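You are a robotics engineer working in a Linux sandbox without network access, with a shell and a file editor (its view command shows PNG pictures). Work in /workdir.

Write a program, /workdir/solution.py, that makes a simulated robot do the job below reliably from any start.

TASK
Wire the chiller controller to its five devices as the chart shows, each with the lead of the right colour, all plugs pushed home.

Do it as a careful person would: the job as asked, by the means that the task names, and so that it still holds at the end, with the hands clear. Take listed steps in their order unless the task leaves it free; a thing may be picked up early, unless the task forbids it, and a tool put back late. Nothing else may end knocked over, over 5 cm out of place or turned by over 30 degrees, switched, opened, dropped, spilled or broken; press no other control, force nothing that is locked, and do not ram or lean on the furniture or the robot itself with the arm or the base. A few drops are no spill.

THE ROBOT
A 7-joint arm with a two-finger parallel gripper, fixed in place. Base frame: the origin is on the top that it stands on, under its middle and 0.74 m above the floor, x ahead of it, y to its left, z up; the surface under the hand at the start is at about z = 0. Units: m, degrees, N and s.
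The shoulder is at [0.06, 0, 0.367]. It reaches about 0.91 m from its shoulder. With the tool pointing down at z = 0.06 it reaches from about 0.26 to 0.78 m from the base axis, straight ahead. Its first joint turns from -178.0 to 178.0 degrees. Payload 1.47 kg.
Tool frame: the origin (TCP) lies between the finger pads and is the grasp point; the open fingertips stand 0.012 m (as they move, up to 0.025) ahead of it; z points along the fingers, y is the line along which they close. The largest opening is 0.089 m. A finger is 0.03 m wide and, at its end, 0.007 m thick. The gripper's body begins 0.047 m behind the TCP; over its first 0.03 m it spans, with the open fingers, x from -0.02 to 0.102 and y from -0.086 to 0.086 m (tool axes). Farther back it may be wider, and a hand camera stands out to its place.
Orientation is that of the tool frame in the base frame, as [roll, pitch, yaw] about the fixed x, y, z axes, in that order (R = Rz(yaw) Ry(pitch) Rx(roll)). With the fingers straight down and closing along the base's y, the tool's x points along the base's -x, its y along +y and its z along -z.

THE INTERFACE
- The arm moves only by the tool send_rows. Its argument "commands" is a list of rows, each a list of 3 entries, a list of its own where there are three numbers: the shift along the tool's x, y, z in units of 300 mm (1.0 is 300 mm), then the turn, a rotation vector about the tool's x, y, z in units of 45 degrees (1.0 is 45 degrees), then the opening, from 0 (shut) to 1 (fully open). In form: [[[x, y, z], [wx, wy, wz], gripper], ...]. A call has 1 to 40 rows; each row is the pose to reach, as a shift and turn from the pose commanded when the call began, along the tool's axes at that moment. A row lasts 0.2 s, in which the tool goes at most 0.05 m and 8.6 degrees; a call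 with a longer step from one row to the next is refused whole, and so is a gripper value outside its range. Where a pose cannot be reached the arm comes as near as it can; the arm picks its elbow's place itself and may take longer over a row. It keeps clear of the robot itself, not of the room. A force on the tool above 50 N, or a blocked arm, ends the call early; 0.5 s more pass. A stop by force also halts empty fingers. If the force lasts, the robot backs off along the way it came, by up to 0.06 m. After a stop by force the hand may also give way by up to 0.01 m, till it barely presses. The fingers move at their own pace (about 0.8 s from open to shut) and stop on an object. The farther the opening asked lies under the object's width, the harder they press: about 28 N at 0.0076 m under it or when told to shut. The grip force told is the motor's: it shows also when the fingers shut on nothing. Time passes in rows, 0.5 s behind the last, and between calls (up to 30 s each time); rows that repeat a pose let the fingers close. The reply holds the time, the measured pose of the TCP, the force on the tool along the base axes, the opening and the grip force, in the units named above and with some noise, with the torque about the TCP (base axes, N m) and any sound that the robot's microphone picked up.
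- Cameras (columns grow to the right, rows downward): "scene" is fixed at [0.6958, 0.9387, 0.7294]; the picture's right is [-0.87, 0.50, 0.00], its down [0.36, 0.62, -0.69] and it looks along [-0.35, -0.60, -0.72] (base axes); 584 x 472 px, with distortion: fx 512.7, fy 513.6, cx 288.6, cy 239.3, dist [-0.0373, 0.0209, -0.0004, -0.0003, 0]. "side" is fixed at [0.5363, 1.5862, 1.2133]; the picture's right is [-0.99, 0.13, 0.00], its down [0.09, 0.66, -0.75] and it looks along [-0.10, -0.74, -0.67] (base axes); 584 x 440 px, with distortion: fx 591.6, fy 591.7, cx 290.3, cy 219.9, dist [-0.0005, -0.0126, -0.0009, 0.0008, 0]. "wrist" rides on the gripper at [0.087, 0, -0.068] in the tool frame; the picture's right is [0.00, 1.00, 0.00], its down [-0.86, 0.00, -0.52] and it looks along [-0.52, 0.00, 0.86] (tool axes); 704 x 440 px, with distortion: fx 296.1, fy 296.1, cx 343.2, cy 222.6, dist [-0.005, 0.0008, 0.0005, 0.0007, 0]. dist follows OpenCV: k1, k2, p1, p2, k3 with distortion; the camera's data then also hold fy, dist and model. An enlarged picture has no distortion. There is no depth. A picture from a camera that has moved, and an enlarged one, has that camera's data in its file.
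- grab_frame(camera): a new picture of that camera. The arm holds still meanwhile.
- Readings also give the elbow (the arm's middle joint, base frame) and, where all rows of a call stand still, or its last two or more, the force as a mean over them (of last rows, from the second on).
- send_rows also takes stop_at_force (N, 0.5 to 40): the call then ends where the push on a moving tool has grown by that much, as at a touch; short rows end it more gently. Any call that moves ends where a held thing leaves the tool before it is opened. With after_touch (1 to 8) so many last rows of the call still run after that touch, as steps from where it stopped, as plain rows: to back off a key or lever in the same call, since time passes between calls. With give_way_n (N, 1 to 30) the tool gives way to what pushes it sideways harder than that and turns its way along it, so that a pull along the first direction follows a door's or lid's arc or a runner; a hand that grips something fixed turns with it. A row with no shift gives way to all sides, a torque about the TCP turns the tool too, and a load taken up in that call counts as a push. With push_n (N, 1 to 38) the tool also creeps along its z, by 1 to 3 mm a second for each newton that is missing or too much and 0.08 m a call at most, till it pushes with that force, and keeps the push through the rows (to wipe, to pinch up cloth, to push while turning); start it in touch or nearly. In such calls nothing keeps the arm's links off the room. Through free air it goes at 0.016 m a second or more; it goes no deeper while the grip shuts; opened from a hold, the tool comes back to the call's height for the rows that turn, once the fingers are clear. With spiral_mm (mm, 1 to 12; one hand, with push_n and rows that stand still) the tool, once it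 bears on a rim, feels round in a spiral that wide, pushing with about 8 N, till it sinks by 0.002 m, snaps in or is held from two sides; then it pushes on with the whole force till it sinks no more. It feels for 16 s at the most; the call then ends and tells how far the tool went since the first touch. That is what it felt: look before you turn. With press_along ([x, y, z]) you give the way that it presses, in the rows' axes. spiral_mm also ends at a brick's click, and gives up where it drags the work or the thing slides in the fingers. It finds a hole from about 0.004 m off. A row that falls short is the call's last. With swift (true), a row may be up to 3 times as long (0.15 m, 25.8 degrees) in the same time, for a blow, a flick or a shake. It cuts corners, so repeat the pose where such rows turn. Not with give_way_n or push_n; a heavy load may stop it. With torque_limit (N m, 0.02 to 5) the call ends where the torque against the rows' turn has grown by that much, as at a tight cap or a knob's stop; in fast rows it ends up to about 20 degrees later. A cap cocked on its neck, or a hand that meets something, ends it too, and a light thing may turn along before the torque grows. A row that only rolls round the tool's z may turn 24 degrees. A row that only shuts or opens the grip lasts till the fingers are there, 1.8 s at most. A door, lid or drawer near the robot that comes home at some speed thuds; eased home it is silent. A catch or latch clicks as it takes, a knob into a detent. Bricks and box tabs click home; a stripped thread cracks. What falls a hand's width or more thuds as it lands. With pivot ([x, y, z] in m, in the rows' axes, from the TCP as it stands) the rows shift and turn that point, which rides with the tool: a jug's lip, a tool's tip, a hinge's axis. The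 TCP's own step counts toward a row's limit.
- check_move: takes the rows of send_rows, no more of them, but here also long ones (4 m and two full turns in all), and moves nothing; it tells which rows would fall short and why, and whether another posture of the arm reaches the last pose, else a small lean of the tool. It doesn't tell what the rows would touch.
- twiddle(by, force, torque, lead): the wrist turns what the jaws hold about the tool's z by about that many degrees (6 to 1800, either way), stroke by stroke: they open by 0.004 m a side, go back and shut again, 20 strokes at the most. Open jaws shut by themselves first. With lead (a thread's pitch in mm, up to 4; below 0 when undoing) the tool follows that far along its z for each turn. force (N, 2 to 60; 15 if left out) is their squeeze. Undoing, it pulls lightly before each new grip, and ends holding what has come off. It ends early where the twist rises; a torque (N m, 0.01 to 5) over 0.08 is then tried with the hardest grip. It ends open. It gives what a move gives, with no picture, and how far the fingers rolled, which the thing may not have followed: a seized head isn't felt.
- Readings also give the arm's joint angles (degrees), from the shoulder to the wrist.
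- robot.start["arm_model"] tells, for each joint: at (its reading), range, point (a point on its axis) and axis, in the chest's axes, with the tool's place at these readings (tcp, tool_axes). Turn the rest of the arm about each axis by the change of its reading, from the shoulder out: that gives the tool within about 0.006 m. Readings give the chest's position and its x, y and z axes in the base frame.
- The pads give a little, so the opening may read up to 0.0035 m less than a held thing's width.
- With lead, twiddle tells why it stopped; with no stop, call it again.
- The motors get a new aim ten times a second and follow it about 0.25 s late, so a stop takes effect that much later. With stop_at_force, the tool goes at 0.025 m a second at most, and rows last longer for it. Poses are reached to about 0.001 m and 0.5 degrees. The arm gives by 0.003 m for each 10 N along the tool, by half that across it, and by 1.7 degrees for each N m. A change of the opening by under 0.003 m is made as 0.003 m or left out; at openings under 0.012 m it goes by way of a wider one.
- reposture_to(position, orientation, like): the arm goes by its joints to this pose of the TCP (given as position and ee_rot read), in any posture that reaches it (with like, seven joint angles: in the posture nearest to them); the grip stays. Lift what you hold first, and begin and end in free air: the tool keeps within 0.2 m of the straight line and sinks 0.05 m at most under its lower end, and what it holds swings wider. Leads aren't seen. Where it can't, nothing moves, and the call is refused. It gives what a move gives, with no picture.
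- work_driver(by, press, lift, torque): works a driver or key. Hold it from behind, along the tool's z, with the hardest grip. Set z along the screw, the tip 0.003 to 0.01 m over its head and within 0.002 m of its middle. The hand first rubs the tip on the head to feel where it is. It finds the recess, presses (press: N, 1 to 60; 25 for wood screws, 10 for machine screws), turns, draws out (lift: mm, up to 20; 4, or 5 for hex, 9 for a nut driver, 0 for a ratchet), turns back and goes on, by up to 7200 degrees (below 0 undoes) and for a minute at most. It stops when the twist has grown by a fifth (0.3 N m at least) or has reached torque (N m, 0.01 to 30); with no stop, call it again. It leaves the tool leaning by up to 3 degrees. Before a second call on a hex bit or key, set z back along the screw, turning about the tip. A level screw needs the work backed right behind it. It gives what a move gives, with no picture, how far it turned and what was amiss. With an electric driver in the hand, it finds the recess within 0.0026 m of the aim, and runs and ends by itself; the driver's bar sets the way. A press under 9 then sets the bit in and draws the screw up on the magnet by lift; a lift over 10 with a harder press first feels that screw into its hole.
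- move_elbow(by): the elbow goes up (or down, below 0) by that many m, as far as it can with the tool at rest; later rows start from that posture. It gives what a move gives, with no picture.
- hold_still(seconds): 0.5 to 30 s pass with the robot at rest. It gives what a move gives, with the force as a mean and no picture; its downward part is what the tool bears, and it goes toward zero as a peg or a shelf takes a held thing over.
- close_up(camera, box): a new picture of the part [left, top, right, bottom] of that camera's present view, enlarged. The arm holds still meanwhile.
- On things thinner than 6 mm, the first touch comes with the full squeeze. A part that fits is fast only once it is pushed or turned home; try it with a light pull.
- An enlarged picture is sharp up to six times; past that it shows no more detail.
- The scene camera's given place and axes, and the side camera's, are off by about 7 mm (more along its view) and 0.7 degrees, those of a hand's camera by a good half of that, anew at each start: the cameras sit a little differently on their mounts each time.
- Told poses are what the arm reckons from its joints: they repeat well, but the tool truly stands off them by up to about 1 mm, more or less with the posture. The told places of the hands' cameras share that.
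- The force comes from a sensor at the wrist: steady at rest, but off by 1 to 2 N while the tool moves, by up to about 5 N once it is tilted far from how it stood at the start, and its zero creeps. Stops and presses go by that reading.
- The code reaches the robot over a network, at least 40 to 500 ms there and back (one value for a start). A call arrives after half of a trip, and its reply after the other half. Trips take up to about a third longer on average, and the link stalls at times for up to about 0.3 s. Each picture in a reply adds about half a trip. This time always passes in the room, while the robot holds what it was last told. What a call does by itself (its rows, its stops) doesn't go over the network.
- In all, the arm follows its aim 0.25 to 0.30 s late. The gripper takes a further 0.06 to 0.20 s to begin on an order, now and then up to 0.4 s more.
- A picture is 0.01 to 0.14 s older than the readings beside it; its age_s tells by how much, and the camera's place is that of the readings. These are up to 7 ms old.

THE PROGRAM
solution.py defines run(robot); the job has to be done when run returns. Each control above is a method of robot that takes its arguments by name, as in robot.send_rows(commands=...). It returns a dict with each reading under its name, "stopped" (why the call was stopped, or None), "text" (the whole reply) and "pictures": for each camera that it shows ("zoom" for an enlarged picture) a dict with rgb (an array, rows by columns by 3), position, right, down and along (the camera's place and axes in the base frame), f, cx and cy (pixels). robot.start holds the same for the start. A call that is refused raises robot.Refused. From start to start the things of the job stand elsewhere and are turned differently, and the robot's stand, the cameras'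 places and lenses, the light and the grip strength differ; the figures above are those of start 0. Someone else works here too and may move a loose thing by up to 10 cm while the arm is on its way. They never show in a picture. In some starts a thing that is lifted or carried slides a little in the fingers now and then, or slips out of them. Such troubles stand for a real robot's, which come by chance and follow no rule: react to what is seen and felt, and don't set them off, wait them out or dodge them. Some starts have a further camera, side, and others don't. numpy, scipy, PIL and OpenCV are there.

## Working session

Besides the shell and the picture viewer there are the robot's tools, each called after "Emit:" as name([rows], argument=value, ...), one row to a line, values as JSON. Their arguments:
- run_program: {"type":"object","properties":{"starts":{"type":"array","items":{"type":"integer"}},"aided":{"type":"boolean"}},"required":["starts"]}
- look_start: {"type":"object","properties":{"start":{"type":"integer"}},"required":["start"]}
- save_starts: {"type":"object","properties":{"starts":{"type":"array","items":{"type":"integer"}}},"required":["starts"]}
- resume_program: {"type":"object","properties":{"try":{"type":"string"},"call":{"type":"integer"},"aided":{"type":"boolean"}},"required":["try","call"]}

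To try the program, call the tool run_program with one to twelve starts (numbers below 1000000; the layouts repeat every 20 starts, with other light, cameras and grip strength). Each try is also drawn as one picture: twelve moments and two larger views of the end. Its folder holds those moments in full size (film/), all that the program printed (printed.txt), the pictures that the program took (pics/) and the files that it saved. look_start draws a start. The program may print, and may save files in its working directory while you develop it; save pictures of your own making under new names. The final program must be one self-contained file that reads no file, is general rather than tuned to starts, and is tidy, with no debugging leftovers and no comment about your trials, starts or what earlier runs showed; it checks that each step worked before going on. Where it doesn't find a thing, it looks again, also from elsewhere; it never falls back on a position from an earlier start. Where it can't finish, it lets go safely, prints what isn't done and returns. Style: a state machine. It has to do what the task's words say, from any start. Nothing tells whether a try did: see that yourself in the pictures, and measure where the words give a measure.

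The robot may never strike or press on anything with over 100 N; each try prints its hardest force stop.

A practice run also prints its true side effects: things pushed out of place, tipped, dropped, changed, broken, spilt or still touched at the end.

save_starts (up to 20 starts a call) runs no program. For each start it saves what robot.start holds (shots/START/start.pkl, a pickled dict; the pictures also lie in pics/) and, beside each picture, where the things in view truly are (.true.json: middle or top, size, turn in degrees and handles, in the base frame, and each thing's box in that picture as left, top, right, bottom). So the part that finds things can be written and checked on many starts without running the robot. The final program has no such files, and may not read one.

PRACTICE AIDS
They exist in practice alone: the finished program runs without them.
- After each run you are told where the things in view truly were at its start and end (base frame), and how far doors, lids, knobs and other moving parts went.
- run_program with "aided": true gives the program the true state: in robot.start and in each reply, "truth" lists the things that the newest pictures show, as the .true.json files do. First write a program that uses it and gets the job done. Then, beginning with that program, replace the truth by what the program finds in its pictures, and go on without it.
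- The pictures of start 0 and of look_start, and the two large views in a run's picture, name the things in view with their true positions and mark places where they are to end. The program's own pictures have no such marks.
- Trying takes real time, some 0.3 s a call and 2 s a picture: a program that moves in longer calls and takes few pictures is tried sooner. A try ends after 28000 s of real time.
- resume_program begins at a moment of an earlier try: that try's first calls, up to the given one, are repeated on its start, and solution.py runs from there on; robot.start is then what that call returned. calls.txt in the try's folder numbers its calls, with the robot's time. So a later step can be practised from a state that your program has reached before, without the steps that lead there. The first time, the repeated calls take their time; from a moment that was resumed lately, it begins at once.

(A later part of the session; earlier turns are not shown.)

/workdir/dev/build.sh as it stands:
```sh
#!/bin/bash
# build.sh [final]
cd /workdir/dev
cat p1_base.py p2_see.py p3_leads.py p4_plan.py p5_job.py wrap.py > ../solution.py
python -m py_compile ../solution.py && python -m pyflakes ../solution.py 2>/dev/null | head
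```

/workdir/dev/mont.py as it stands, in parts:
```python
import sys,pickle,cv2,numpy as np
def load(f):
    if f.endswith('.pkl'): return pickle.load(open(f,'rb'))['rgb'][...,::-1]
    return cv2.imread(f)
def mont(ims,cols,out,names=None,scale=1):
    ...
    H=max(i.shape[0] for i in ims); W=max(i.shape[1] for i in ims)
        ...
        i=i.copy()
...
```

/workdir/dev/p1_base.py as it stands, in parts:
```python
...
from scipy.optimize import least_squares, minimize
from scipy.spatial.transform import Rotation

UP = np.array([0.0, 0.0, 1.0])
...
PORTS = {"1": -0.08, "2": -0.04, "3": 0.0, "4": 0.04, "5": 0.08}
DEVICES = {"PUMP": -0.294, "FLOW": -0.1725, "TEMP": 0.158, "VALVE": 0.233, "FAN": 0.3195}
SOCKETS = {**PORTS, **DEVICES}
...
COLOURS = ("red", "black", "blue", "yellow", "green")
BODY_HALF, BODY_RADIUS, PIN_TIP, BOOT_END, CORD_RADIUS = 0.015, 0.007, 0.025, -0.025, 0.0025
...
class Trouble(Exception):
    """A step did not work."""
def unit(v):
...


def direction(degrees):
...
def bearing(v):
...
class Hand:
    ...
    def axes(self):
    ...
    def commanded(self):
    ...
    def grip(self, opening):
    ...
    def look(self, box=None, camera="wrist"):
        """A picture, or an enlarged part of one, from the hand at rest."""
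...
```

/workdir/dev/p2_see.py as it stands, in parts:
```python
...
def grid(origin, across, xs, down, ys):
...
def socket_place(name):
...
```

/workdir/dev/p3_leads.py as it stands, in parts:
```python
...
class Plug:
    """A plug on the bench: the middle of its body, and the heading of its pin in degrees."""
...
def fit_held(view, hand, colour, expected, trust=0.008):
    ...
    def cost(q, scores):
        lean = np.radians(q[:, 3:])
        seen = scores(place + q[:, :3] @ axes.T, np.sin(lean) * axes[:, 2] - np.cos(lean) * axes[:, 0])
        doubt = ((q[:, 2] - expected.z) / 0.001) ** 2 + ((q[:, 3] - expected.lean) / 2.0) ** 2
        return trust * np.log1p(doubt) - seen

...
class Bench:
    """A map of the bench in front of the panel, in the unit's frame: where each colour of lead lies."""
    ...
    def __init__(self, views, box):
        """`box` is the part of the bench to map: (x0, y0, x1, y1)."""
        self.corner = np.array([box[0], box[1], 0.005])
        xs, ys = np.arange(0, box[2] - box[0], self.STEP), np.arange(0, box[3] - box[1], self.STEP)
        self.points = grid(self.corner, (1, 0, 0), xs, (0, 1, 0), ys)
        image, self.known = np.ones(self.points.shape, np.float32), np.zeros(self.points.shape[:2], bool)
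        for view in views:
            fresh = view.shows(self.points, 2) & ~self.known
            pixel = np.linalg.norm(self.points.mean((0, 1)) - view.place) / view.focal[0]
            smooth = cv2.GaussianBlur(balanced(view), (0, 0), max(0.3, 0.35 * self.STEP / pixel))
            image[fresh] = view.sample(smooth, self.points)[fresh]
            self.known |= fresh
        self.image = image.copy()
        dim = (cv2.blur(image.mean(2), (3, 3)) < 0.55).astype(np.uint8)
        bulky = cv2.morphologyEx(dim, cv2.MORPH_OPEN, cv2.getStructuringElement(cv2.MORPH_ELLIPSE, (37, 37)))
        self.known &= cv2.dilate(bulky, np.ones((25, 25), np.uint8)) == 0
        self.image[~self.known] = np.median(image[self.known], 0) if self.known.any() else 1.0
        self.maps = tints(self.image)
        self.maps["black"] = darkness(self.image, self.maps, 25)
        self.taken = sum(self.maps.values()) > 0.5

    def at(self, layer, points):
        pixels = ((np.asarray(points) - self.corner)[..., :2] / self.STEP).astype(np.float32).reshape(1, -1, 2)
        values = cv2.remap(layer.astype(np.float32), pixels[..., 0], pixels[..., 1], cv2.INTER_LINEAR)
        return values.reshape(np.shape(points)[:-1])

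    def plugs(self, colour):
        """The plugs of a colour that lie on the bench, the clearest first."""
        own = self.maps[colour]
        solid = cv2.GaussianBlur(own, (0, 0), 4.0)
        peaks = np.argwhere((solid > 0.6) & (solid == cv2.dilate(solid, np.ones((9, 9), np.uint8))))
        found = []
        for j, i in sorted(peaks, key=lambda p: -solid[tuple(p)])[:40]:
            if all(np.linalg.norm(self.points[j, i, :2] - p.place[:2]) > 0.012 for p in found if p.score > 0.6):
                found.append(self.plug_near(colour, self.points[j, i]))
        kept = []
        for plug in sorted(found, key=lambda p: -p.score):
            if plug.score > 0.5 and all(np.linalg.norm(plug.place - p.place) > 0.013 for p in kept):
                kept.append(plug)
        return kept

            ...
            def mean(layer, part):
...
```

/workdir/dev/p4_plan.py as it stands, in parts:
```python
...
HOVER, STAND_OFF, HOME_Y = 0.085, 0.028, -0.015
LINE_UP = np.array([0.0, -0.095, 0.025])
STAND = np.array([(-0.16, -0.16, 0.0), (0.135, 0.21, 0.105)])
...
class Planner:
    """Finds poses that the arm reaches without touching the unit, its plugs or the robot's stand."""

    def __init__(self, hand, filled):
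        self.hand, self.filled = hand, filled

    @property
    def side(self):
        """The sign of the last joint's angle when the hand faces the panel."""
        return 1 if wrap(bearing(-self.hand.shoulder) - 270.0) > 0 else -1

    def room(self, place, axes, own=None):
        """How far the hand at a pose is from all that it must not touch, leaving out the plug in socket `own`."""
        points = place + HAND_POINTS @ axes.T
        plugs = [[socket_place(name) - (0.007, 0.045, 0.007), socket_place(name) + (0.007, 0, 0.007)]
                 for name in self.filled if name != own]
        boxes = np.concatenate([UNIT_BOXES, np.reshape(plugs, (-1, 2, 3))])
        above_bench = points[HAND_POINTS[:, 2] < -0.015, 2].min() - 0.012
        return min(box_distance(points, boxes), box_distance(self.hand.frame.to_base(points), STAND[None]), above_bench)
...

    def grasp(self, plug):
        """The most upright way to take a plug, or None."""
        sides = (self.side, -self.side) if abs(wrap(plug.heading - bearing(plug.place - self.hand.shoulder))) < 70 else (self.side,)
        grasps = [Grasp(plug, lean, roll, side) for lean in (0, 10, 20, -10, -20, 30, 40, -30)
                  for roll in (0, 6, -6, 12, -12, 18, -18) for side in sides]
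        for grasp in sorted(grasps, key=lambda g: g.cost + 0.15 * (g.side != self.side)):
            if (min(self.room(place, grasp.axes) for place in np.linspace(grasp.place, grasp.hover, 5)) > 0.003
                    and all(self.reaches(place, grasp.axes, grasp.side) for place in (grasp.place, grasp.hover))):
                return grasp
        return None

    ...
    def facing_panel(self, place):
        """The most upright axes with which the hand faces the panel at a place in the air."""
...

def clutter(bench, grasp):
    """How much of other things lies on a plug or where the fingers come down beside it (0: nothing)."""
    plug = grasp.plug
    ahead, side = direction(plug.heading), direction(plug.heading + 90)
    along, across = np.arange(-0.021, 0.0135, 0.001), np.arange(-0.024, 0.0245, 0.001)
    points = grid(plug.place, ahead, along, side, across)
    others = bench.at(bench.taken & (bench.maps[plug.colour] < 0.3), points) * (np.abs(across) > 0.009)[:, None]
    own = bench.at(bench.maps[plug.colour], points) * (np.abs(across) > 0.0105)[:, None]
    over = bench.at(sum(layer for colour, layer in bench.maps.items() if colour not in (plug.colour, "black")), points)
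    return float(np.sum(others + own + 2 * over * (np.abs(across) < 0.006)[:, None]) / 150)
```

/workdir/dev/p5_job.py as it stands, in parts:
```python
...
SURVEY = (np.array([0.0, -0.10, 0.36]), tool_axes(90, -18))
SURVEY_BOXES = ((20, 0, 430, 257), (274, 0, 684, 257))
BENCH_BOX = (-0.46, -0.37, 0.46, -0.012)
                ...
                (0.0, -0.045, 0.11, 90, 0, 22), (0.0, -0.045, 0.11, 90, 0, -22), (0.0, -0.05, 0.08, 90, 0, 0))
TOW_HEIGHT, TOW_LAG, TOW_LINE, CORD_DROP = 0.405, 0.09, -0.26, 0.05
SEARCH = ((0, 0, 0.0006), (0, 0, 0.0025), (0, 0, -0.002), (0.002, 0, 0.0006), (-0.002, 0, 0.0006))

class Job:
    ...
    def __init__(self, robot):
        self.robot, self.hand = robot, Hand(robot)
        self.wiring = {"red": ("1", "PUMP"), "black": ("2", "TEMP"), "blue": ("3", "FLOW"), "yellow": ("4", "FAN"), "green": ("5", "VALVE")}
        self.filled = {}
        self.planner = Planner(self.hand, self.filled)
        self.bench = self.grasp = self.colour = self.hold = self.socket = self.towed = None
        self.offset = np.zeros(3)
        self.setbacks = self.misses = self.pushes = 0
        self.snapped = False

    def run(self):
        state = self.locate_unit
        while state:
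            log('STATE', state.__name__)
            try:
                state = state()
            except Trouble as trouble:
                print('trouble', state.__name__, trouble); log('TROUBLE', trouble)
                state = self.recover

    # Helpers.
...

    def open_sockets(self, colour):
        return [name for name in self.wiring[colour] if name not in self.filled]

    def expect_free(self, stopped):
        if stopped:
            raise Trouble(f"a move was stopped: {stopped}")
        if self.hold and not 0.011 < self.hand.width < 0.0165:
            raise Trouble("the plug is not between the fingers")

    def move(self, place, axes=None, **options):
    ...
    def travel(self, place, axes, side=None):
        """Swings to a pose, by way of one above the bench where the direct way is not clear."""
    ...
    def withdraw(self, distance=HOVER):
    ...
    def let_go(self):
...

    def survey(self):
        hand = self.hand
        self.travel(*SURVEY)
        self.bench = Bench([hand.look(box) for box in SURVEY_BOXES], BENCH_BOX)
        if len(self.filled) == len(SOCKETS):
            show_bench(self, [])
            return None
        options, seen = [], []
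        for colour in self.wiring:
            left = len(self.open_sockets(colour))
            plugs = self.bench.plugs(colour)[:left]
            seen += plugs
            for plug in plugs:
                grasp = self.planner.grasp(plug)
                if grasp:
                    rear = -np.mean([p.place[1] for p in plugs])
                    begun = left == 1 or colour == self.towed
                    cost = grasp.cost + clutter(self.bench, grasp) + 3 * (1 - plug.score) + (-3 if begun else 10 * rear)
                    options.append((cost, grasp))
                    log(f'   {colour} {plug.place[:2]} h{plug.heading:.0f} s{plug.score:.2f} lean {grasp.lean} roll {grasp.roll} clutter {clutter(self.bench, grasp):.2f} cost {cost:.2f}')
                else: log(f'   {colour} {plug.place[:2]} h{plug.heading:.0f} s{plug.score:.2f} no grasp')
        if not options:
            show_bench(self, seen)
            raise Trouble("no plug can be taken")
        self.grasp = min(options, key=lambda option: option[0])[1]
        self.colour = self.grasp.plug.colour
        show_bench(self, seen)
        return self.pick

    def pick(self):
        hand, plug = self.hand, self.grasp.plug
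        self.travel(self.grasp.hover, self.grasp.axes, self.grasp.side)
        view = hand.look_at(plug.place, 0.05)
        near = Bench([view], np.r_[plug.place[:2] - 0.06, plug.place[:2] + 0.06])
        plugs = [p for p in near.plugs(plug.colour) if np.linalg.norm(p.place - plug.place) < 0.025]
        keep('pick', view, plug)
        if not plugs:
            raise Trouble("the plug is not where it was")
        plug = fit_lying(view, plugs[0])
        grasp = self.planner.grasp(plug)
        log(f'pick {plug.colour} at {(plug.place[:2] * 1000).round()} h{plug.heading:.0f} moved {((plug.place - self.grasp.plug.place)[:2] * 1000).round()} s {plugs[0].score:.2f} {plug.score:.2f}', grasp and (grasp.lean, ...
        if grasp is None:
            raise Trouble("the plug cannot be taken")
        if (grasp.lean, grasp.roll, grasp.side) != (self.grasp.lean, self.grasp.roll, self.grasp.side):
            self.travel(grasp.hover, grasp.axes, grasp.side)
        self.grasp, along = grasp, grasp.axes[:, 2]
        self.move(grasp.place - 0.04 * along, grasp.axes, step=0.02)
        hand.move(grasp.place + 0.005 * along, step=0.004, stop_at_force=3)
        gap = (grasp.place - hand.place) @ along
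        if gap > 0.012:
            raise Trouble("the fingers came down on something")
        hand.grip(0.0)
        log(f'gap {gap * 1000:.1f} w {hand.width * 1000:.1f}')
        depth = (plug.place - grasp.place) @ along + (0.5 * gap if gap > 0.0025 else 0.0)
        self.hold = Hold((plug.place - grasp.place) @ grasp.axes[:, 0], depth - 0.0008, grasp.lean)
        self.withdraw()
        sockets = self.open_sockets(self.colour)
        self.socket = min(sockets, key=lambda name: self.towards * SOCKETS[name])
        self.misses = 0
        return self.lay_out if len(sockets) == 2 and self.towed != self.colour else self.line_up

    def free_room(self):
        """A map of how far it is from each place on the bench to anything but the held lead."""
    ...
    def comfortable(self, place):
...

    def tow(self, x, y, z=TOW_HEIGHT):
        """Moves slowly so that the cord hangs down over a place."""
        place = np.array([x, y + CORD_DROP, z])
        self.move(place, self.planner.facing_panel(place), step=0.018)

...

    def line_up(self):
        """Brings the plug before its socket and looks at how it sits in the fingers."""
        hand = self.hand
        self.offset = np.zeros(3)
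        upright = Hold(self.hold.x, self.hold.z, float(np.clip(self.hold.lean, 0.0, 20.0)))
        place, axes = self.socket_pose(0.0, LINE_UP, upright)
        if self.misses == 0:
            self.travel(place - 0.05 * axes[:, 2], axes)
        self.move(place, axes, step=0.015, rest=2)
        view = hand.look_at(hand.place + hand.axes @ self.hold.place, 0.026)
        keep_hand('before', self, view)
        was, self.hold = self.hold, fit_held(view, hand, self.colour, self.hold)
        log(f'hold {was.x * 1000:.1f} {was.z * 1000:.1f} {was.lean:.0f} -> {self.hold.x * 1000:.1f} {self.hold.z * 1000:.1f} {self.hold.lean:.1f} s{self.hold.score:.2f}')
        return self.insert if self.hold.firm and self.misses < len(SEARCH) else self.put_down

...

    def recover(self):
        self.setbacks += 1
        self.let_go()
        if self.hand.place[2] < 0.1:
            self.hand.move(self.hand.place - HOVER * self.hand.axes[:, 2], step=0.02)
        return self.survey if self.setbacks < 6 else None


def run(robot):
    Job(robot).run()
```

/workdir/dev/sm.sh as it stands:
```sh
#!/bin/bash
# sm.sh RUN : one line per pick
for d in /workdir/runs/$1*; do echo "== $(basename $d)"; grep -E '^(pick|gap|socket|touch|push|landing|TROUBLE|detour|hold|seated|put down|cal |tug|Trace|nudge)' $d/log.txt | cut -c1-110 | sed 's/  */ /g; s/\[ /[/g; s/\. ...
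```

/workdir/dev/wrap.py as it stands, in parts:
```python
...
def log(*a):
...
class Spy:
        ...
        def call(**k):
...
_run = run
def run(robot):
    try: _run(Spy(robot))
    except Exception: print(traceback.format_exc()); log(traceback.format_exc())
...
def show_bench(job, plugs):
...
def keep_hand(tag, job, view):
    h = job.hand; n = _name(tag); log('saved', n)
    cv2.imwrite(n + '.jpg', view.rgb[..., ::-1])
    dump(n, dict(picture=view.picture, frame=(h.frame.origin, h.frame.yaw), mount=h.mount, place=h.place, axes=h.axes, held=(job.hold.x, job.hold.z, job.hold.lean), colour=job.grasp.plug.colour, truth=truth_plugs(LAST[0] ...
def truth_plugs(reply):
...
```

View /workdir/tmp/m.png

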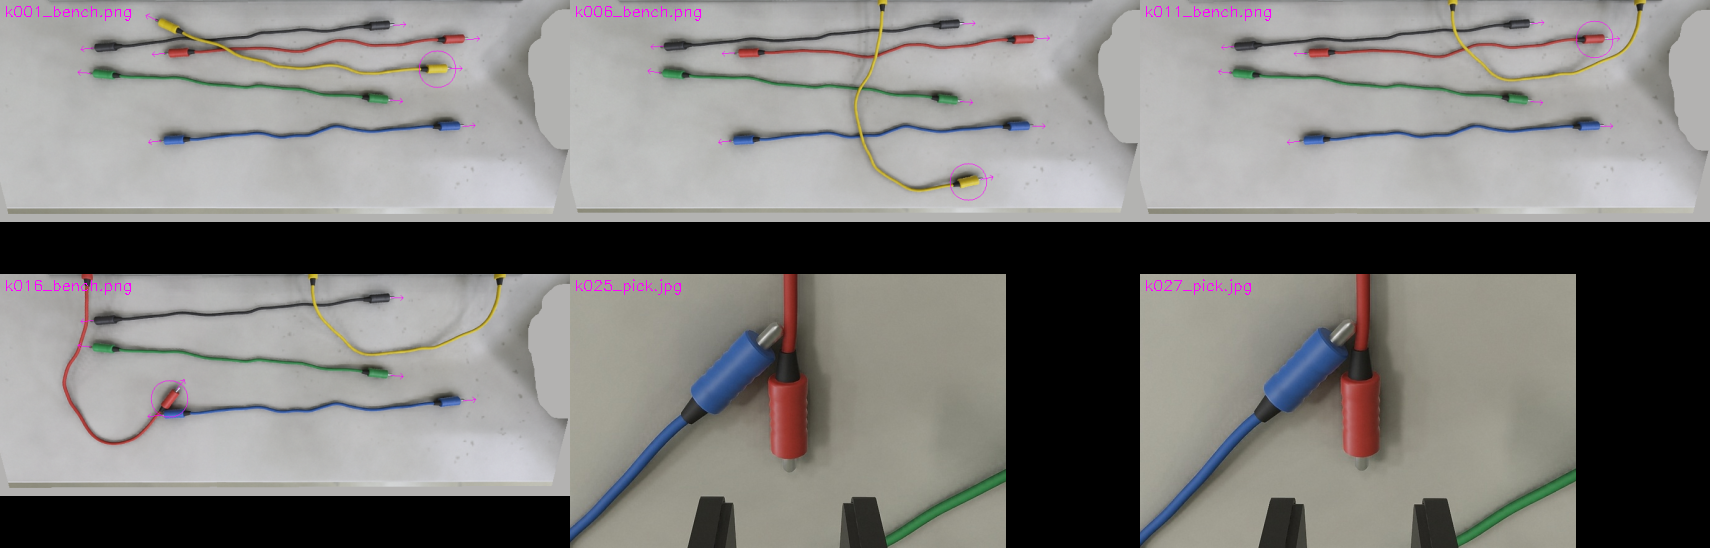

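```bash
cd /workdir/dev
python - <<'EOF'
s=open('p1_base.py').read()
s=s.replace('"PUMP": -0.294, "FLOW": -0.1725, "TEMP": 0.158, "VALVE": 0.233, "FAN": 0.3195','"PUMP": -0.295, "FLOW": -0.172, "TEMP": 0.158, "VALVE": 0.233, "FAN": 0.318')
s=s.replace("from scipy.spatial.transform","from scipy.sparse.csgraph import dijkstra\nfrom scipy.spatial.distance import cdist\nfrom scipy.spatial.transform")
open('p1_base.py','w').write(s)

s=open('p3_leads.py').read()
s=s.replace("        return trust * np.log1p(doubt) - seen","        return trust * np.log1p(doubt) + 100 * np.maximum(q[:, 2] - 0.028, 0) - seen")
s=s.replace('''    def plugs(self, colour):''','''    def front_edge(self):
        """The y of the bench's front edge, or of the end of the map where that shows none."""
        middle = np.abs(self.points[0, :, 0]) < 0.2
        rows = np.median(self.image[:, middle], 1)
        ys, known = self.points[:, 0, 1], self.known[:, middle].mean(1) > 0.5
        steps = np.abs(rows[4:] - rows[:-4]).max(1) > 0.05
        return max(ys[known].min(), *ys[2:-2][steps & (ys[2:-2] < -0.28)], -1.0)

    def cord(self, colour, start):
        """Points along a colour's cord, in order of their way from the one nearest to `start`, and those ways."""
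        depth = cv2.distanceTransform((self.maps[colour] > 0.5).astype(np.uint8), cv2.DIST_L2, 3)
        smooth = cv2.GaussianBlur(depth, (0, 0), 1.0)
        points = self.points[(depth > 1.5) & (smooth > 0.93 * cv2.dilate(smooth, np.ones((3, 3), np.uint8)))]
        points = points[np.unique(np.round(points / 0.003), axis=0, return_index=True)[1]]
        if len(points) == 0:
            return points, np.zeros(0)
        apart = cdist(points, points)
        ways = dijkstra(apart * (apart < 0.025), indices=np.linalg.norm(points - start, axis=1).argmin())
        order = np.argsort(ways)[:np.isfinite(ways).sum()]
        return points[order], ways[order]

    def plugs(self, colour):''')
s=s.replace("if plug.score > 0.5 and all(","if plug.score > 0.62 and all(")
open('p3_leads.py','w').write(s)

s=open('p4_plan.py').read()
s=s.replace("LINE_UP = np.array([0.0, -0.095, 0.025])","LINE_UP = np.array([0.0, -0.125, 0.025])")
s=s.replace("    def grasp(self, plug):\n        \"\"\"The most upright way to take a plug, or None.\"\"\"","    def grasp(self, plug, most=np.inf):\n        \"\"\"The most upright way to take a plug that costs at most `most`, or None.\"\"\"")
s=s.replace("            if (min(self.room(place, grasp.axes) for place in np.linspace(grasp.place, grasp.hover, 5)) > 0.003\n","            if (grasp.cost <= most\n                    and min(self.room(place, grasp.axes) for place in np.linspace(grasp.place, grasp.hover, 5)) > 0.003\n")
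a=s.index("def clutter(")
s=s[:a]+'''def clutter(bench, plug):
    """How much lies where the fingers come down beside a plug, or on top of it (0: nothing, 1: a cord)."""
    along, across = np.arange(-0.021, 0.0135, 0.001), np.arange(-0.024, 0.0245, 0.001)
    points = grid(plug.place, direction(plug.heading), along, direction(plug.heading + 90), across)
    beside, on_top = (np.abs(across) > 0.0105)[:, None], (np.abs(across) < 0.006)[:, None]
    others = sum(layer for colour, layer in bench.maps.items() if colour not in (plug.colour, "black"))
    cords = np.sum(bench.at(bench.taken, points) * beside + 2 * bench.at(others, points) * on_top) / 150
    return float(cords + np.sum(bench.at(bench.thick, points) * beside) / 20)
'''
open('p4_plan.py','w').write(s)
s=open('p3_leads.py').read()
s=s.replace("        self.taken = sum(self.maps.values()) > 0.5\n","""        self.taken = sum(self.maps.values()) > 0.5
        disc = cv2.getStructuringElement(cv2.MORPH_ELLIPSE, (11, 11))
        self.thick = np.any([cv2.morphologyEx((layer > 0.5).astype(np.uint8), cv2.MORPH_OPEN, disc)
                             for layer in self.maps.values()], 0)
""")
open('p3_leads.py','w').write(s)

s=open('p5_job.py').read()
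s=s.replace("TOW_HEIGHT, TOW_LAG, TOW_LINE, CORD_DROP = 0.405, 0.09, -0.26, 0.05","HANG_HEIGHT, HANG_BEHIND = 0.47, 0.08")
s=s.replace("        self.snapped = False\n\n    def run","        self.snapped, self.bias, self.edge = False, 0.0, None\n        self.failures = []\n\n    def run")
a=s.index("    def survey(self):"); b=s.index("    def pick(self):")
s=s[:a]+'''    def survey(self):
        """Maps the bench and chooses what to take next."""
        hand = self.hand
        self.travel(*SURVEY)
        self.bench = Bench([hand.look(box) for box in SURVEY_BOXES], BENCH_BOX)
        self.edge = self.edge or self.bench.front_edge()
        if len(self.filled) == len(SOCKETS):
            show_bench(self, [])
            return None
        options, seen = [], []
        for colour in self.wiring:
            left = len(self.open_sockets(colour))
            plugs = [p for p in self.bench.plugs(colour) if p.place[1] > self.edge + 0.005][:left]
            seen += plugs
            begun = left == 1 or colour == self.towed
            order = -1.0 if begun else -20 * np.mean([p.place[1] for p in plugs] or [-0.2])
            for plug in plugs:
                grasp = self.planner.grasp(plug)
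                if grasp:
                    cost = order + grasp.cost + clutter(self.bench, plug) + 3 * (1 - plug.score) + self.failed_at(plug)
                    options.append((cost, self.pick, colour, grasp))
                    log(f'   {colour} {plug.place[:2]} h{plug.heading:.0f} s{plug.score:.2f} lean {grasp.lean} roll {grasp.roll} clutter {clutter(self.bench, plug):.2f} cost {cost:.2f}')
                else: log(f'   {colour} {plug.place[:2]} h{plug.heading:.0f} s{plug.score:.2f} no grasp')
            if left:
                options.append((order + 4.0 + 2.0 * self.tugs[colour], self.tug, colour, None))
        _, state, self.colour, self.grasp = min(options, key=lambda option: option[0])
        show_bench(self, seen)
        return state

    def failed_at(self, plug):
        return 3.0 * sum(p.colour == plug.colour and np.linalg.norm(p.place - plug.place) < 0.015 for p in self.failures)

    def close_on(self, grasp):
        """Comes down from the hover until the fingertips touch, and shuts. Returns how far above the bench."""
        hand, along = self.hand, grasp.axes[:, 2]
        self.move(grasp.place - 0.04 * along, grasp.axes, step=0.02)
        hand.move(grasp.place + 0.005 * along, step=0.004, stop_at_force=3)
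        gap = (grasp.place - hand.place) @ along
        if gap > 0.011:
            raise Trouble("the fingers came down on something")
        hand.grip(0.0)
        log(f'gap {gap * 1000:.1f} w {hand.width * 1000:.1f}')
        return gap

    def tug(self):
        """Takes a lead by its cord and draws a plug that cannot be taken, or is not in sight, onto the open bench."""
        hand, bench, colour = self.hand, self.bench, self.colour
        self.tugs[colour] += 1
        anchors = [socket_place(name) * (1, 0, 0) for name in self.wiring[colour] if name in self.filled]
        points, ways = bench.cord(colour, anchors[0] if anchors else np.array([-self.towards, 0.0, 0.0]))
        for index in np.flatnonzero((ways > 0.13) & (points[:, 1] > self.edge + 0.025))[::-3]:
            near = points[np.abs(ways - ways[index]) < 0.02]
            spot = Plug(colour, points[index] * (1, 1, 0) + CORD_RADIUS * UP, bearing(near[-1] - near[0]))
            if clutter(bench, spot) > 0.1 * self.tugs[colour] or bench.at(bench.thick, near).any():
                continue
            grasp = self.planner.grasp(spot, 0.0) or self.planner.grasp(Plug(colour, spot.place, spot.heading + 180), 0.0)
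            if grasp and not self.failed_at(spot):
                break
        else:
            raise Trouble(f"the {colour} cord cannot be taken")
        self.failures.append(spot)
        middle = np.array([0.5 * (anchors[0][0] if anchors else 0.0) + 0.08 * self.towards, -0.17, 0.0])
        shift = (middle - points[-1]) * (1, 1, 0) - 0.08 * direction(spot.heading)
        shift = unit(shift) * np.clip(np.linalg.norm(shift), 0.07, 0.17)
        for anchor in anchors:
            reach = spot.place + shift - anchor
            shift -= unit(reach) * max(np.linalg.norm(reach) - 0.9 * ways[index], 0.0)
        target = grasp.place + shift
        target[1] = np.clip(target[1], -0.25, -0.11)
        log(f'tug {colour} at {(spot.place[:2] * 1000).round()} to {(target[:2] * 1000).round()} end {(points[-1][:2] * 1000).round()} way {ways[index]:.2f}')
        self.travel(grasp.hover, grasp.axes, grasp.side)
        self.close_on(grasp)
        if not 0.002 < hand.width < 0.007:
            raise Trouble("the cord is not between the fingers")
        for place in (0.65 * grasp.place + 0.35 * target + 0.08 * UP, target + 0.1 * UP):
            hand.move(place, step=0.005, stop_at_force=6)
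        hand.move(np.r_[hand.place[:2], target[2] + 0.006], step=0.005, stop_at_force=4)
        self.let_go()
        self.withdraw()
        return self.survey

'''+s[b:]
s=s.replace("        self.failures = []\n","        self.failures, self.tugs = [], dict.fromkeys(COLOURS, 0)\n")
a=s.index("        self.grasp, along = grasp, grasp.axes[:, 2]"); b=s.index("        depth = (plug.place")
s=s[:a]+'''        self.grasp, along = grasp, grasp.axes[:, 2]
        gap = self.close_on(grasp)
        if not HELD_WIDTHS[0] < hand.width < HELD_WIDTHS[1]:
            raise Trouble("the fingers did not close on the plug alone")
        self.failures.pop()
'''+s[b:]
s=s.replace("        hand, plug = self.hand, self.grasp.plug\n        self.travel(self.grasp.hover","        hand, plug = self.hand, self.grasp.plug\n        self.failures.append(plug)\n        self.travel(self.grasp.hover")
s=s.replace("if self.hold and not 0.011 < self.hand.width < 0.0165:","if self.hold and not self.holding:").replace("SEARCH = (","HELD_WIDTHS = (0.011, 0.0165)\nSEARCH = (")
s=s.replace("    def open_sockets(self","    @property\n    def holding(self):\n        return self.hold is not None and HELD_WIDTHS[0] < self.hand.width < HELD_WIDTHS[1]\n\n    def open_sockets(self")
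s=s.replace("depth - 0.0008, grasp.lean)","depth, grasp.lean)")
a=s.index("    def tow(self"); b=s.index("    def line_up(self):")
s=s[:a]+'''    def carry(self, x, y, z, **options):
        """A slow move through the air, facing the panel."""
        place = np.array([x, y, z])
        self.move(place, self.planner.facing_panel(place), step=0.018, **options)

    def lay_out(self):
        """Lifts the lead out from among the others, and lays its other plug down on a free place."""
        plug, towards = self.grasp.plug, self.towards
        room = cv2.GaussianBlur(np.minimum(self.free_room(), 0.04), (0, 0), 10)
        start = socket_place(self.socket) * (1, 0, 0)
        places = [start + reach * direction(-90 + towards * angle)
                  for reach in np.arange(0.22, 0.335, 0.01) for angle in range(20, 70, 2)]
        places = [p for p in places if self.edge + 0.055 < p[1] < -0.13 and self.comfortable(p)]
        landing = max(places, key=lambda p: self.bench.at(room, p) + 0.03 * p[1] - 0.02 * abs(np.linalg.norm(p - start) - 0.3))
        log('landing', (landing[:2] * 1000).round())
        x = towards * np.clip(towards * plug.place[0], -0.2, 0.25)
        place = np.array([x, np.clip(plug.place[1], -0.2, -0.1), 0.17])
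        self.travel(place, self.planner.facing_panel(place))
        self.carry(x, -0.14, HANG_HEIGHT, stop_at_force=6)
        x, y = landing[0] + 0.025 * towards, landing[1] + HANG_BEHIND
        self.carry(x, y, HANG_HEIGHT, rest=4)
        self.hand.call("hold_still", self.hand.commanded(), seconds=1.0)
        self.carry(x - 0.1 * towards, y, HANG_HEIGHT - 0.1)
        self.carry(start[0], LINE_UP[1], 0.13)
        self.towed = self.colour
        return self.line_up

'''+s[b:]
a=s.index("    def recover(self):"); b=s.index("def run(robot)")
s=s[:a]+'''    def recover(self):
        self.setbacks += 1
        if self.holding and self.last != self.put_down:
            return self.put_down
        self.let_go()
        if self.hand.place[2] < 0.1:
            self.hand.move(self.hand.place - HOVER * self.hand.axes[:, 2], step=0.02)
        return self.survey if self.setbacks < 8 else None


'''+s[b:]
s=s.replace("                state = self.recover\n","                self.last, state = state, self.recover\n")
open('p5_job.py','w').write(s)
s=open('wrap.py').read()
s=s.replace("colour=job.grasp.plug.colour","colour=job.colour")
open('wrap.py','w').write(s)
EOF
./build.sh
```

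```text
(no output)
```

Emit:
run_program(starts=[1,2,3,13], aided=true)

```text
start 1: the program ran to its end; ended at 618 s after 323 calls; force stops 0; side effects: none; picture: runs/014_start1/film.png
truly, at the start (base frame, m): red lead middle [0.344, 0.204, 0.005]; red plug middle [0.53, 0.319, 0.007], turned -59.0 degrees; red plug middle [0.17, 0.071, 0.007], turned 133.0 degrees; blue lead middle [0.319, 0.21, 0.007]; blue plug middle [0.435, 0.398, 0.007], turned -32.0 degrees; blue plug middle [0.212, 0.019, 0.007], turned 155.0 degrees; black lead middle [0.498, 0.271, 0.003]; black plug middle [0.659, 0.421, 0.007], turned -48.0 degrees; black plug middle [0.334, 0.124, 0.007], turned 132.0 degrees; green lead middle [0.406, 0.337, 0.003]; green plug middle [0.553, 0.501, 0.007], turned -42.0 degrees; green plug middle [0.259, 0.174, 0.007], turned 138.0 degrees; yellow lead middle [0.439, 0.285, 0.005]; yellow plug middle [0.604, 0.424, 0.007], turned 139.0 degrees; yellow plug middle [0.239, 0.219, 0.008], turned -100.0 degrees
truly, at the end (base frame, m): red lead middle [0.554, 0.556, 0.017]; red plug middle [0.714, 0.411, 0.04], turned -135.0 degrees; red plug middle [0.423, 0.657, -0.078], turned 99.0 degrees; blue lead middle [0.488, 0.341, 0.022]; blue plug middle [0.627, 0.324, 0.04], turned 126.0 degrees; blue plug middle [0.505, 0.202, 0.04], turned -135.0 degrees; black lead middle [0.391, 0.238, 0.017]; black plug middle [0.394, 0.09, 0.04], turned -129.0 degrees; black plug middle [0.533, 0.23, 0.04], turned -136.0 degrees; green lead middle [0.316, 0.172, 0.022]; green plug middle [0.449, 0.145, 0.04], turned -138.0 degrees; green plug middle [0.341, 0.037, 0.04], turned -134.0 degrees; yellow lead middle [0.312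, 0.141, 0.025]; yellow plug middle [0.477, 0.174, 0.04], turned -136.0 degrees; yellow plug middle [0.281, -0.023, 0.04], turned -135.0 degrees; wiring chart middle [0.675, -0.019, 0.133], turned -138.0 degrees
trouble tug the red cord cannot be taken
trouble tug the red cord cannot be taken
trouble tug the red cord cannot be taken
trouble tug the red cord cannot be taken
trouble tug the red cord cannot be taken
trouble tug the red cord cannot be taken
trouble tug the red cord cannot be taken
trouble tug the red cord cannot be taken

start 2: the program ran to its end; ended at 646 s after 346 calls; force stops 0; side effects: none; picture: runs/014_start2/film.png
truly, at the start (base frame, m): red lead middle [0.423, 0.47, 0.003]; red plug middle [0.578, 0.626, 0.007], turned -44.0 degrees; red plug middle [0.269, 0.313, 0.007], turned -44.0 degrees; blue lead middle [0.248, 0.409, 0.005]; blue plug middle [0.356, 0.593, 0.007], turned 175.0 degrees; blue plug middle [0.097, 0.251, 0.007], turned -48.0 degrees; black lead middle [0.469, 0.44, 0.003]; black plug middle [0.614, 0.605, 0.007], turned -42.0 degrees; black plug middle [0.322, 0.277, 0.007], turned 138.0 degrees; green lead middle [0.314, 0.475, 0.004]; green plug middle [0.459, 0.64, 0.007], turned -43.0 degrees; green plug middle [0.179, 0.303, 0.007], turned 155.0 degrees; yellow lead middle [0.357, 0.301, 0.003]; yellow plug middle [0.512, 0.457, 0.007], turned 135.0 degrees; yellow plug middle [0.203, 0.145, 0.007], turned -45.0 degrees
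truly, at the end (base frame, m): red lead middle [0.492, 0.548, 0.019]; red plug middle [0.643, 0.552, 0.04], turned -152.0 degrees; red plug middle [0.49, 0.401, 0.04], turned 36.0 degrees; blue lead middle [0.413, 0.473, 0.021]; blue plug middle [0.434, 0.343, 0.04], turned 77.0 degrees; blue plug middle [0.556, 0.465, 0.04], turned -135.0 degrees; black lead middle [0.321, 0.379, 0.017]; black plug middle [0.323, 0.232, 0.04], turned 40.0 degrees; black plug middle [0.463, 0.372, 0.04], turned -116.0 degrees; green lead middle [0.242, 0.309, 0.021]; green plug middle [0.378, 0.287, 0.04], turned -138.0 degrees; green plug middle [0.27, 0.179, 0.04], turned -132.0 degrees; yellow lead middle [0.252, 0.259, 0.019]; yellow plug middle [0.406, 0.315, 0.04], turned 47.0 degrees; yellow plug middle [0.21, 0.118, 0.04], turned 45.0 degrees

start 3: the program ran to its end; ended at 620 s after 281 calls; force stops 0; side effects: none; picture: runs/014_start3/film.png
truly, at the start (base frame, m): red lead middle [0.441, 0.322, 0.003]; red plug middle [0.596, 0.477, 0.007], turned -45.0 degrees; red plug middle [0.285, 0.166, 0.007], turned -44.0 degrees; blue lead middle [0.339, 0.29, 0.003]; blue plug middle [0.444, 0.483, 0.007], turned -33.0 degrees; blue plug middle [0.226, 0.102, 0.007], turned 149.0 degrees; black lead middle [0.515, 0.329, 0.003]; black plug middle [0.662, 0.493, 0.007], turned -42.0 degrees; black plug middle [0.367, 0.166, 0.007], turned 138.0 degrees; green lead middle [0.446, 0.461, 0.005]; green plug middle [0.612, 0.604, 0.007], turned -45.0 degrees; green plug middle [0.271, 0.329, 0.007], turned 127.0 degrees; yellow lead middle [0.366, 0.328, 0.006]; yellow plug middle [0.535, 0.468, 0.007], turned 140.0 degrees; yellow plug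 middle [0.187, 0.201, 0.007], turned -54.0 degrees
truly, at the end (base frame, m): red lead middle [0.564, 0.478, 0.018]; red plug middle [0.714, 0.481, 0.04], turned 44.0 degrees; red plug middle [0.562, 0.329, 0.04], turned 46.0 degrees; blue lead middle [0.49, 0.413, 0.02]; blue plug middle [0.505, 0.273, 0.04], turned 60.0 degrees; blue plug middle [0.627, 0.394, 0.04], turned -117.0 degrees; black lead middle [0.389, 0.307, 0.018]; black plug middle [0.394, 0.161, 0.04], turned 35.0 degrees; black plug middle [0.533, 0.301, 0.04], turned -138.0 degrees; green lead middle [0.318, 0.242, 0.02]; green plug middle [0.34, 0.108, 0.04], turned 49.0 degrees; green plug middle [0.449, 0.216, 0.04], turned 45.0 degrees; yellow lead middle [0.315, 0.214, 0.023]; yellow plug middle [0.28, 0.048, 0.04], turned 45.0 degrees; yellow plug middle [0.477, 0.244, 0.04], turned 53.0 degrees

start 13: the program ran to its end; ended at 597 s after 321 calls; force stops 0; side effects: none; picture: runs/014_start13/film.png
truly, at the start (base frame, m): red lead middle [0.288, -0.421, 0.003]; red plug middle [0.451, -0.569, 0.007], turned 48.0 degrees; red plug middle [0.125, -0.273, 0.007], turned -132.0 degrees; blue lead middle [0.392, -0.328, 0.003]; blue plug middle [0.555, -0.475, 0.007], turned 47.0 degrees; blue plug middle [0.229, -0.18, 0.007], turned -132.0 degrees; black lead middle [0.359, -0.516, 0.003]; black plug middle [0.527, -0.658, 0.007], turned -131.0 degrees; black plug middle [0.194, -0.372, 0.007], turned 49.0 degrees; green lead middle [0.418, -0.461, 0.003]; green plug middle [0.56, -0.629, 0.007], turned -141.0 degrees; green plug middle [0.278, -0.292, 0.007], turned 40.0 degrees; yellow lead middle [0.323, -0.422, 0.005]; yellow plug middle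 [0.432, -0.611, 0.007], turned -163.0 degrees; yellow plug middle [0.178, -0.259, 0.007], turned 47.0 degrees; wiring chart middle [0.145, -0.763, 0.133], turned 139.0 degrees
truly, at the end (base frame, m): red lead middle [0.481, -0.567, 0.019]; red plug middle [0.329, -0.562, 0.04], turned 135.0 degrees; red plug middle [0.482, -0.713, 0.04], turned 135.0 degrees; blue lead middle [0.413, -0.489, 0.02]; blue plug middle [0.394, -0.627, 0.04], turned 136.0 degrees; blue plug middle [0.273, -0.505, 0.04], turned 135.0 degrees; black lead middle [0.295, -0.414, 0.025]; black plug middle [0.161, -0.393, 0.04], turned -45.0 degrees; black plug middle [0.301, -0.533, 0.04], turned 137.0 degrees; green lead middle [0.245, -0.321, 0.02]; green plug middle [0.108, -0.341, 0.04], turned -42.0 degrees; green plug middle [0.216, -0.449, 0.04], turned -46.0 degrees; yellow lead middle [0.211, -0.315, 0.018]; yellow plug middle [0.048, -0.281, 0.04], turned 136.0 degrees; yellow plug middle [0.244, -0.477, 0.04], turned 134.0 degrees
```

```bash
cd /workdir; cp solution.py tmp/sol_014.py
dev/sm.sh 014_start1 | head -14 | cut -c1-330; echo; dev/sm.sh 014 | grep -oE '(TROUBLE[^;]*|put down[^;]*|tug[^;]*|== .*|landing \[[^]]*\]|^[a-z]+ at \[[^]]*\] h[-0-9]*)' | tr '\n' ' ' | sed 's/== /\n/g' | cut -c1-900; python dev/mont.py tmp/m.png 3 0.62 $(ls runs/014_start1/k*bench.png | head -12)
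```

```text
== 014_start1
cal FLOW [-0.0921 0 0.7859];cal TEMP [0.1241 0 0.4927];cal VALVE [-0.1032 0 0.4483]
black at [176 -81] h-3 moved [-4 -1] s 1.01 0.61 (0, 0);gap 0.6 w 13.3;landing [114 -246];hold -4.0 18.0 0 -> -4.5 19.0 -1.3 s0.69;socket 2 [0.4 0.2];touch -21.8 -18.8 bias 0.3 ;push 17 -14.4 SNAP;seated -14.6 s0.41
black at [137 -257] h28 moved [-1 -2] s 1.01 0.56 (0, 0);gap 0.7 w 14.0;hold -4.0 18.0 0 -> -4.0 18.6 -0.8 s0.67;socket TEMP [0.2 0.1];touch -22.5 -20.2 bias 0.2 ;push 17 -19.4 ;push 22 -14.8 SNAP;seated -14.9 s0.37
red at [331 -159] h-2 moved [-5 0] s 0.99 0.91 (20, -6);gap 0.4 w 13.7;landing [-136 -254];hold -3.8 26.5 20 -> -4.0 26.4 18.8 s0.93;put down [-210 -250]
red at [-166 -252] h7 moved [4 1] s 1.00 0.90 (0, 0);gap 0.5 w 13.3;hold -4.0 18.0 0 -> -2.8 17.4 -7.1 s0.91;socket PUMP [0.3 0.1];touch -21.3 -16.8 bias 0.2 ;push 17 -16.7 ;push 22 -16.6 ;push 27 -16.6 ;push 33 -16.6 ;seated -16.7 s0.82;push 17 -13.5 SNAP;seated -14.0 s0.88
blue at [-36 -209] h178 moved [1 -1] s 0.99 0.85 (0, 0);gap 0.7 w 14.0;landing [42 -238];hold -4.0 18.0 0 -> -4.7 18.9 -1.0 s0.86;socket FLOW [0 0.3];touch -21.8 -19.1 bias -0.3 ;push 17 -14.4 SNAP;seated -14.3 s0.85
blue at [52 -242] h29 moved [-0 -1] s 1.00 0.88 (0, 0);gap 0.7 w 13.7;hold -4.0 18.0 0 -> -4.2 18.7 -1.0 s0.88;socket 3 [0.4 0.4];touch -22.4 -19.9 bias -0.2 ;push 17 -19.0 ;push 22 -14.0 SNAP;seated -14.9 s0.88;TROUBLE the red cord cannot be taken
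yellow at [-149 -99] h168 moved [1 -1] s 1.01 0.93 (0, 0);gap 4.4 w 14.0;landing [154 -234];hold -4.0 20.2 0 -> -4.2 20.7 -0.1 s0.91;socket 4 [0.6 0.2];touch -23.6 -20.8 bias -0.1 ;push 17 -20.1 ;push 22 -15.3 SNAP;seated -14.6 s0.89
yellow at [199 -267] h18 moved [-3 -0] s 1.01 0.92 (0, 0);gap 0.5 w 14.0;hold -4.0 18.0 0 -> -4.1 18.0 -0.4 s0.90;socket FAN [-0.3 0.2];touch -23.1 -20.4 bias 0.3 ;push 17 -19.2 ;push 22 -15.0 SNAP;seated -14.6 s0.87
green at [-246 -190] h-175 moved [1 -0] s 0.94 0.73 (0, 0);gap 0.8 w 14.0;landing [159 -216];hold -4.0 18.0 0 -> -3.6 18.5 -3.4 s0.75;socket 5 None;touch -21.3 -19.0 bias 0.0 ;push 17 -14.4 SNAP;seated -14.3 s0.80
green at [232 -277] h24 moved [-1 -1] s 0.89 0.71 (10, 0);gap 0.6 w 14.0;hold -3.9 21.2 10 -> -3.7 21.4 9.1 s0.83;socket VALVE [-0.1 0.1];touch -21.7 -18.6 bias -0.1 ;push 17 -14.4 SNAP;seated -14.0 s0.86;TROUBLE the red cord cannot be taken;TROUBLE the red cord cannot be taken;TROUBLE the red cord cannot be taken;TROUBLE the re
== 014_start13
cal FLOW [0.5041 0 -1.6978];detour;cal TEMP [0.2509 0 -0.0064];cal VALVE [0.0529 0 -0.0811]


014_start1 black at [176 -81] h-3 landing [114 -246] black at [137 -257] h28 red at [331 -159] h-2 landing [-136 -254] put down [-210 -250] red at [-166 -252] h7 blue at [-36 -209] h178 landing [42 -238] blue at [52 -242] h29 TROUBLE the red cord cannot be taken yellow at [-149 -99] h168 landing [154 -234] yellow at [199 -267] h18 green at [-246 -190] h-175 landing [159 -216] green at [232 -277] h24 TROUBLE the red cord cannot be taken TROUBLE the red cord cannot be taken TROUBLE the red cord cannot be taken TROUBLE the red cord cannot be taken TROUBLE the red cord cannot be taken TROUBLE the red cord cannot be taken TROUBLE the red cord cannot be taken 
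014_start13 black at [138 -54] h-178 landing [72 -278] put down [-150 -190] black at [-157 -193] h-53 black at [50 -101] h155 put down [190 -170] yellow at [246 -121] h6 landing [143 -282] yellow at [172 -307] h11 black at [96 -89] h126 red at [263 -75] h3 landing [-130 -286] red at [-130 -291] h12 green at [144 -178] h2 landing [183 -282] green at [201 -313] h8 blue at [-179 -237] h-177 landing [-37 -173] blue at [20 -210] h47 
014_start2 yellow at [306 -38] h0 landing [208 -249] put down [40 -250] yellow at [215 -245] h81 yellow at [-72 -306] h139 black at [127 -48] h10 landing [136 -243] black at [159 -256] h23 red at [-301 -114] h-180 landing [-96 -134] put down [-170 -90] red at [-174 -93] h29 red at [-72 -145] h58 green at [-227 -206] h178 landing [248 -249] green at [312 -283] h15 blue at [28 -222] h180 landing [-21 -224] blue at [-4 -222] h50 
014_start3 black at [173 -37] h3 landing [82 -274] black at [119 -301] h13 red at [-209 -95] h-180 landing [-154 -265] red at [-127 -286] h18 blue at [318 -91] h13 landing [-22 -260] blue at [-2 -276] h21 yellow at [276 -193] h3 landing [203 -147] yellow at [194 -147] h42 green at [128 -221] h-8 landing [212 -212] green at [256 -248] h34 
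```

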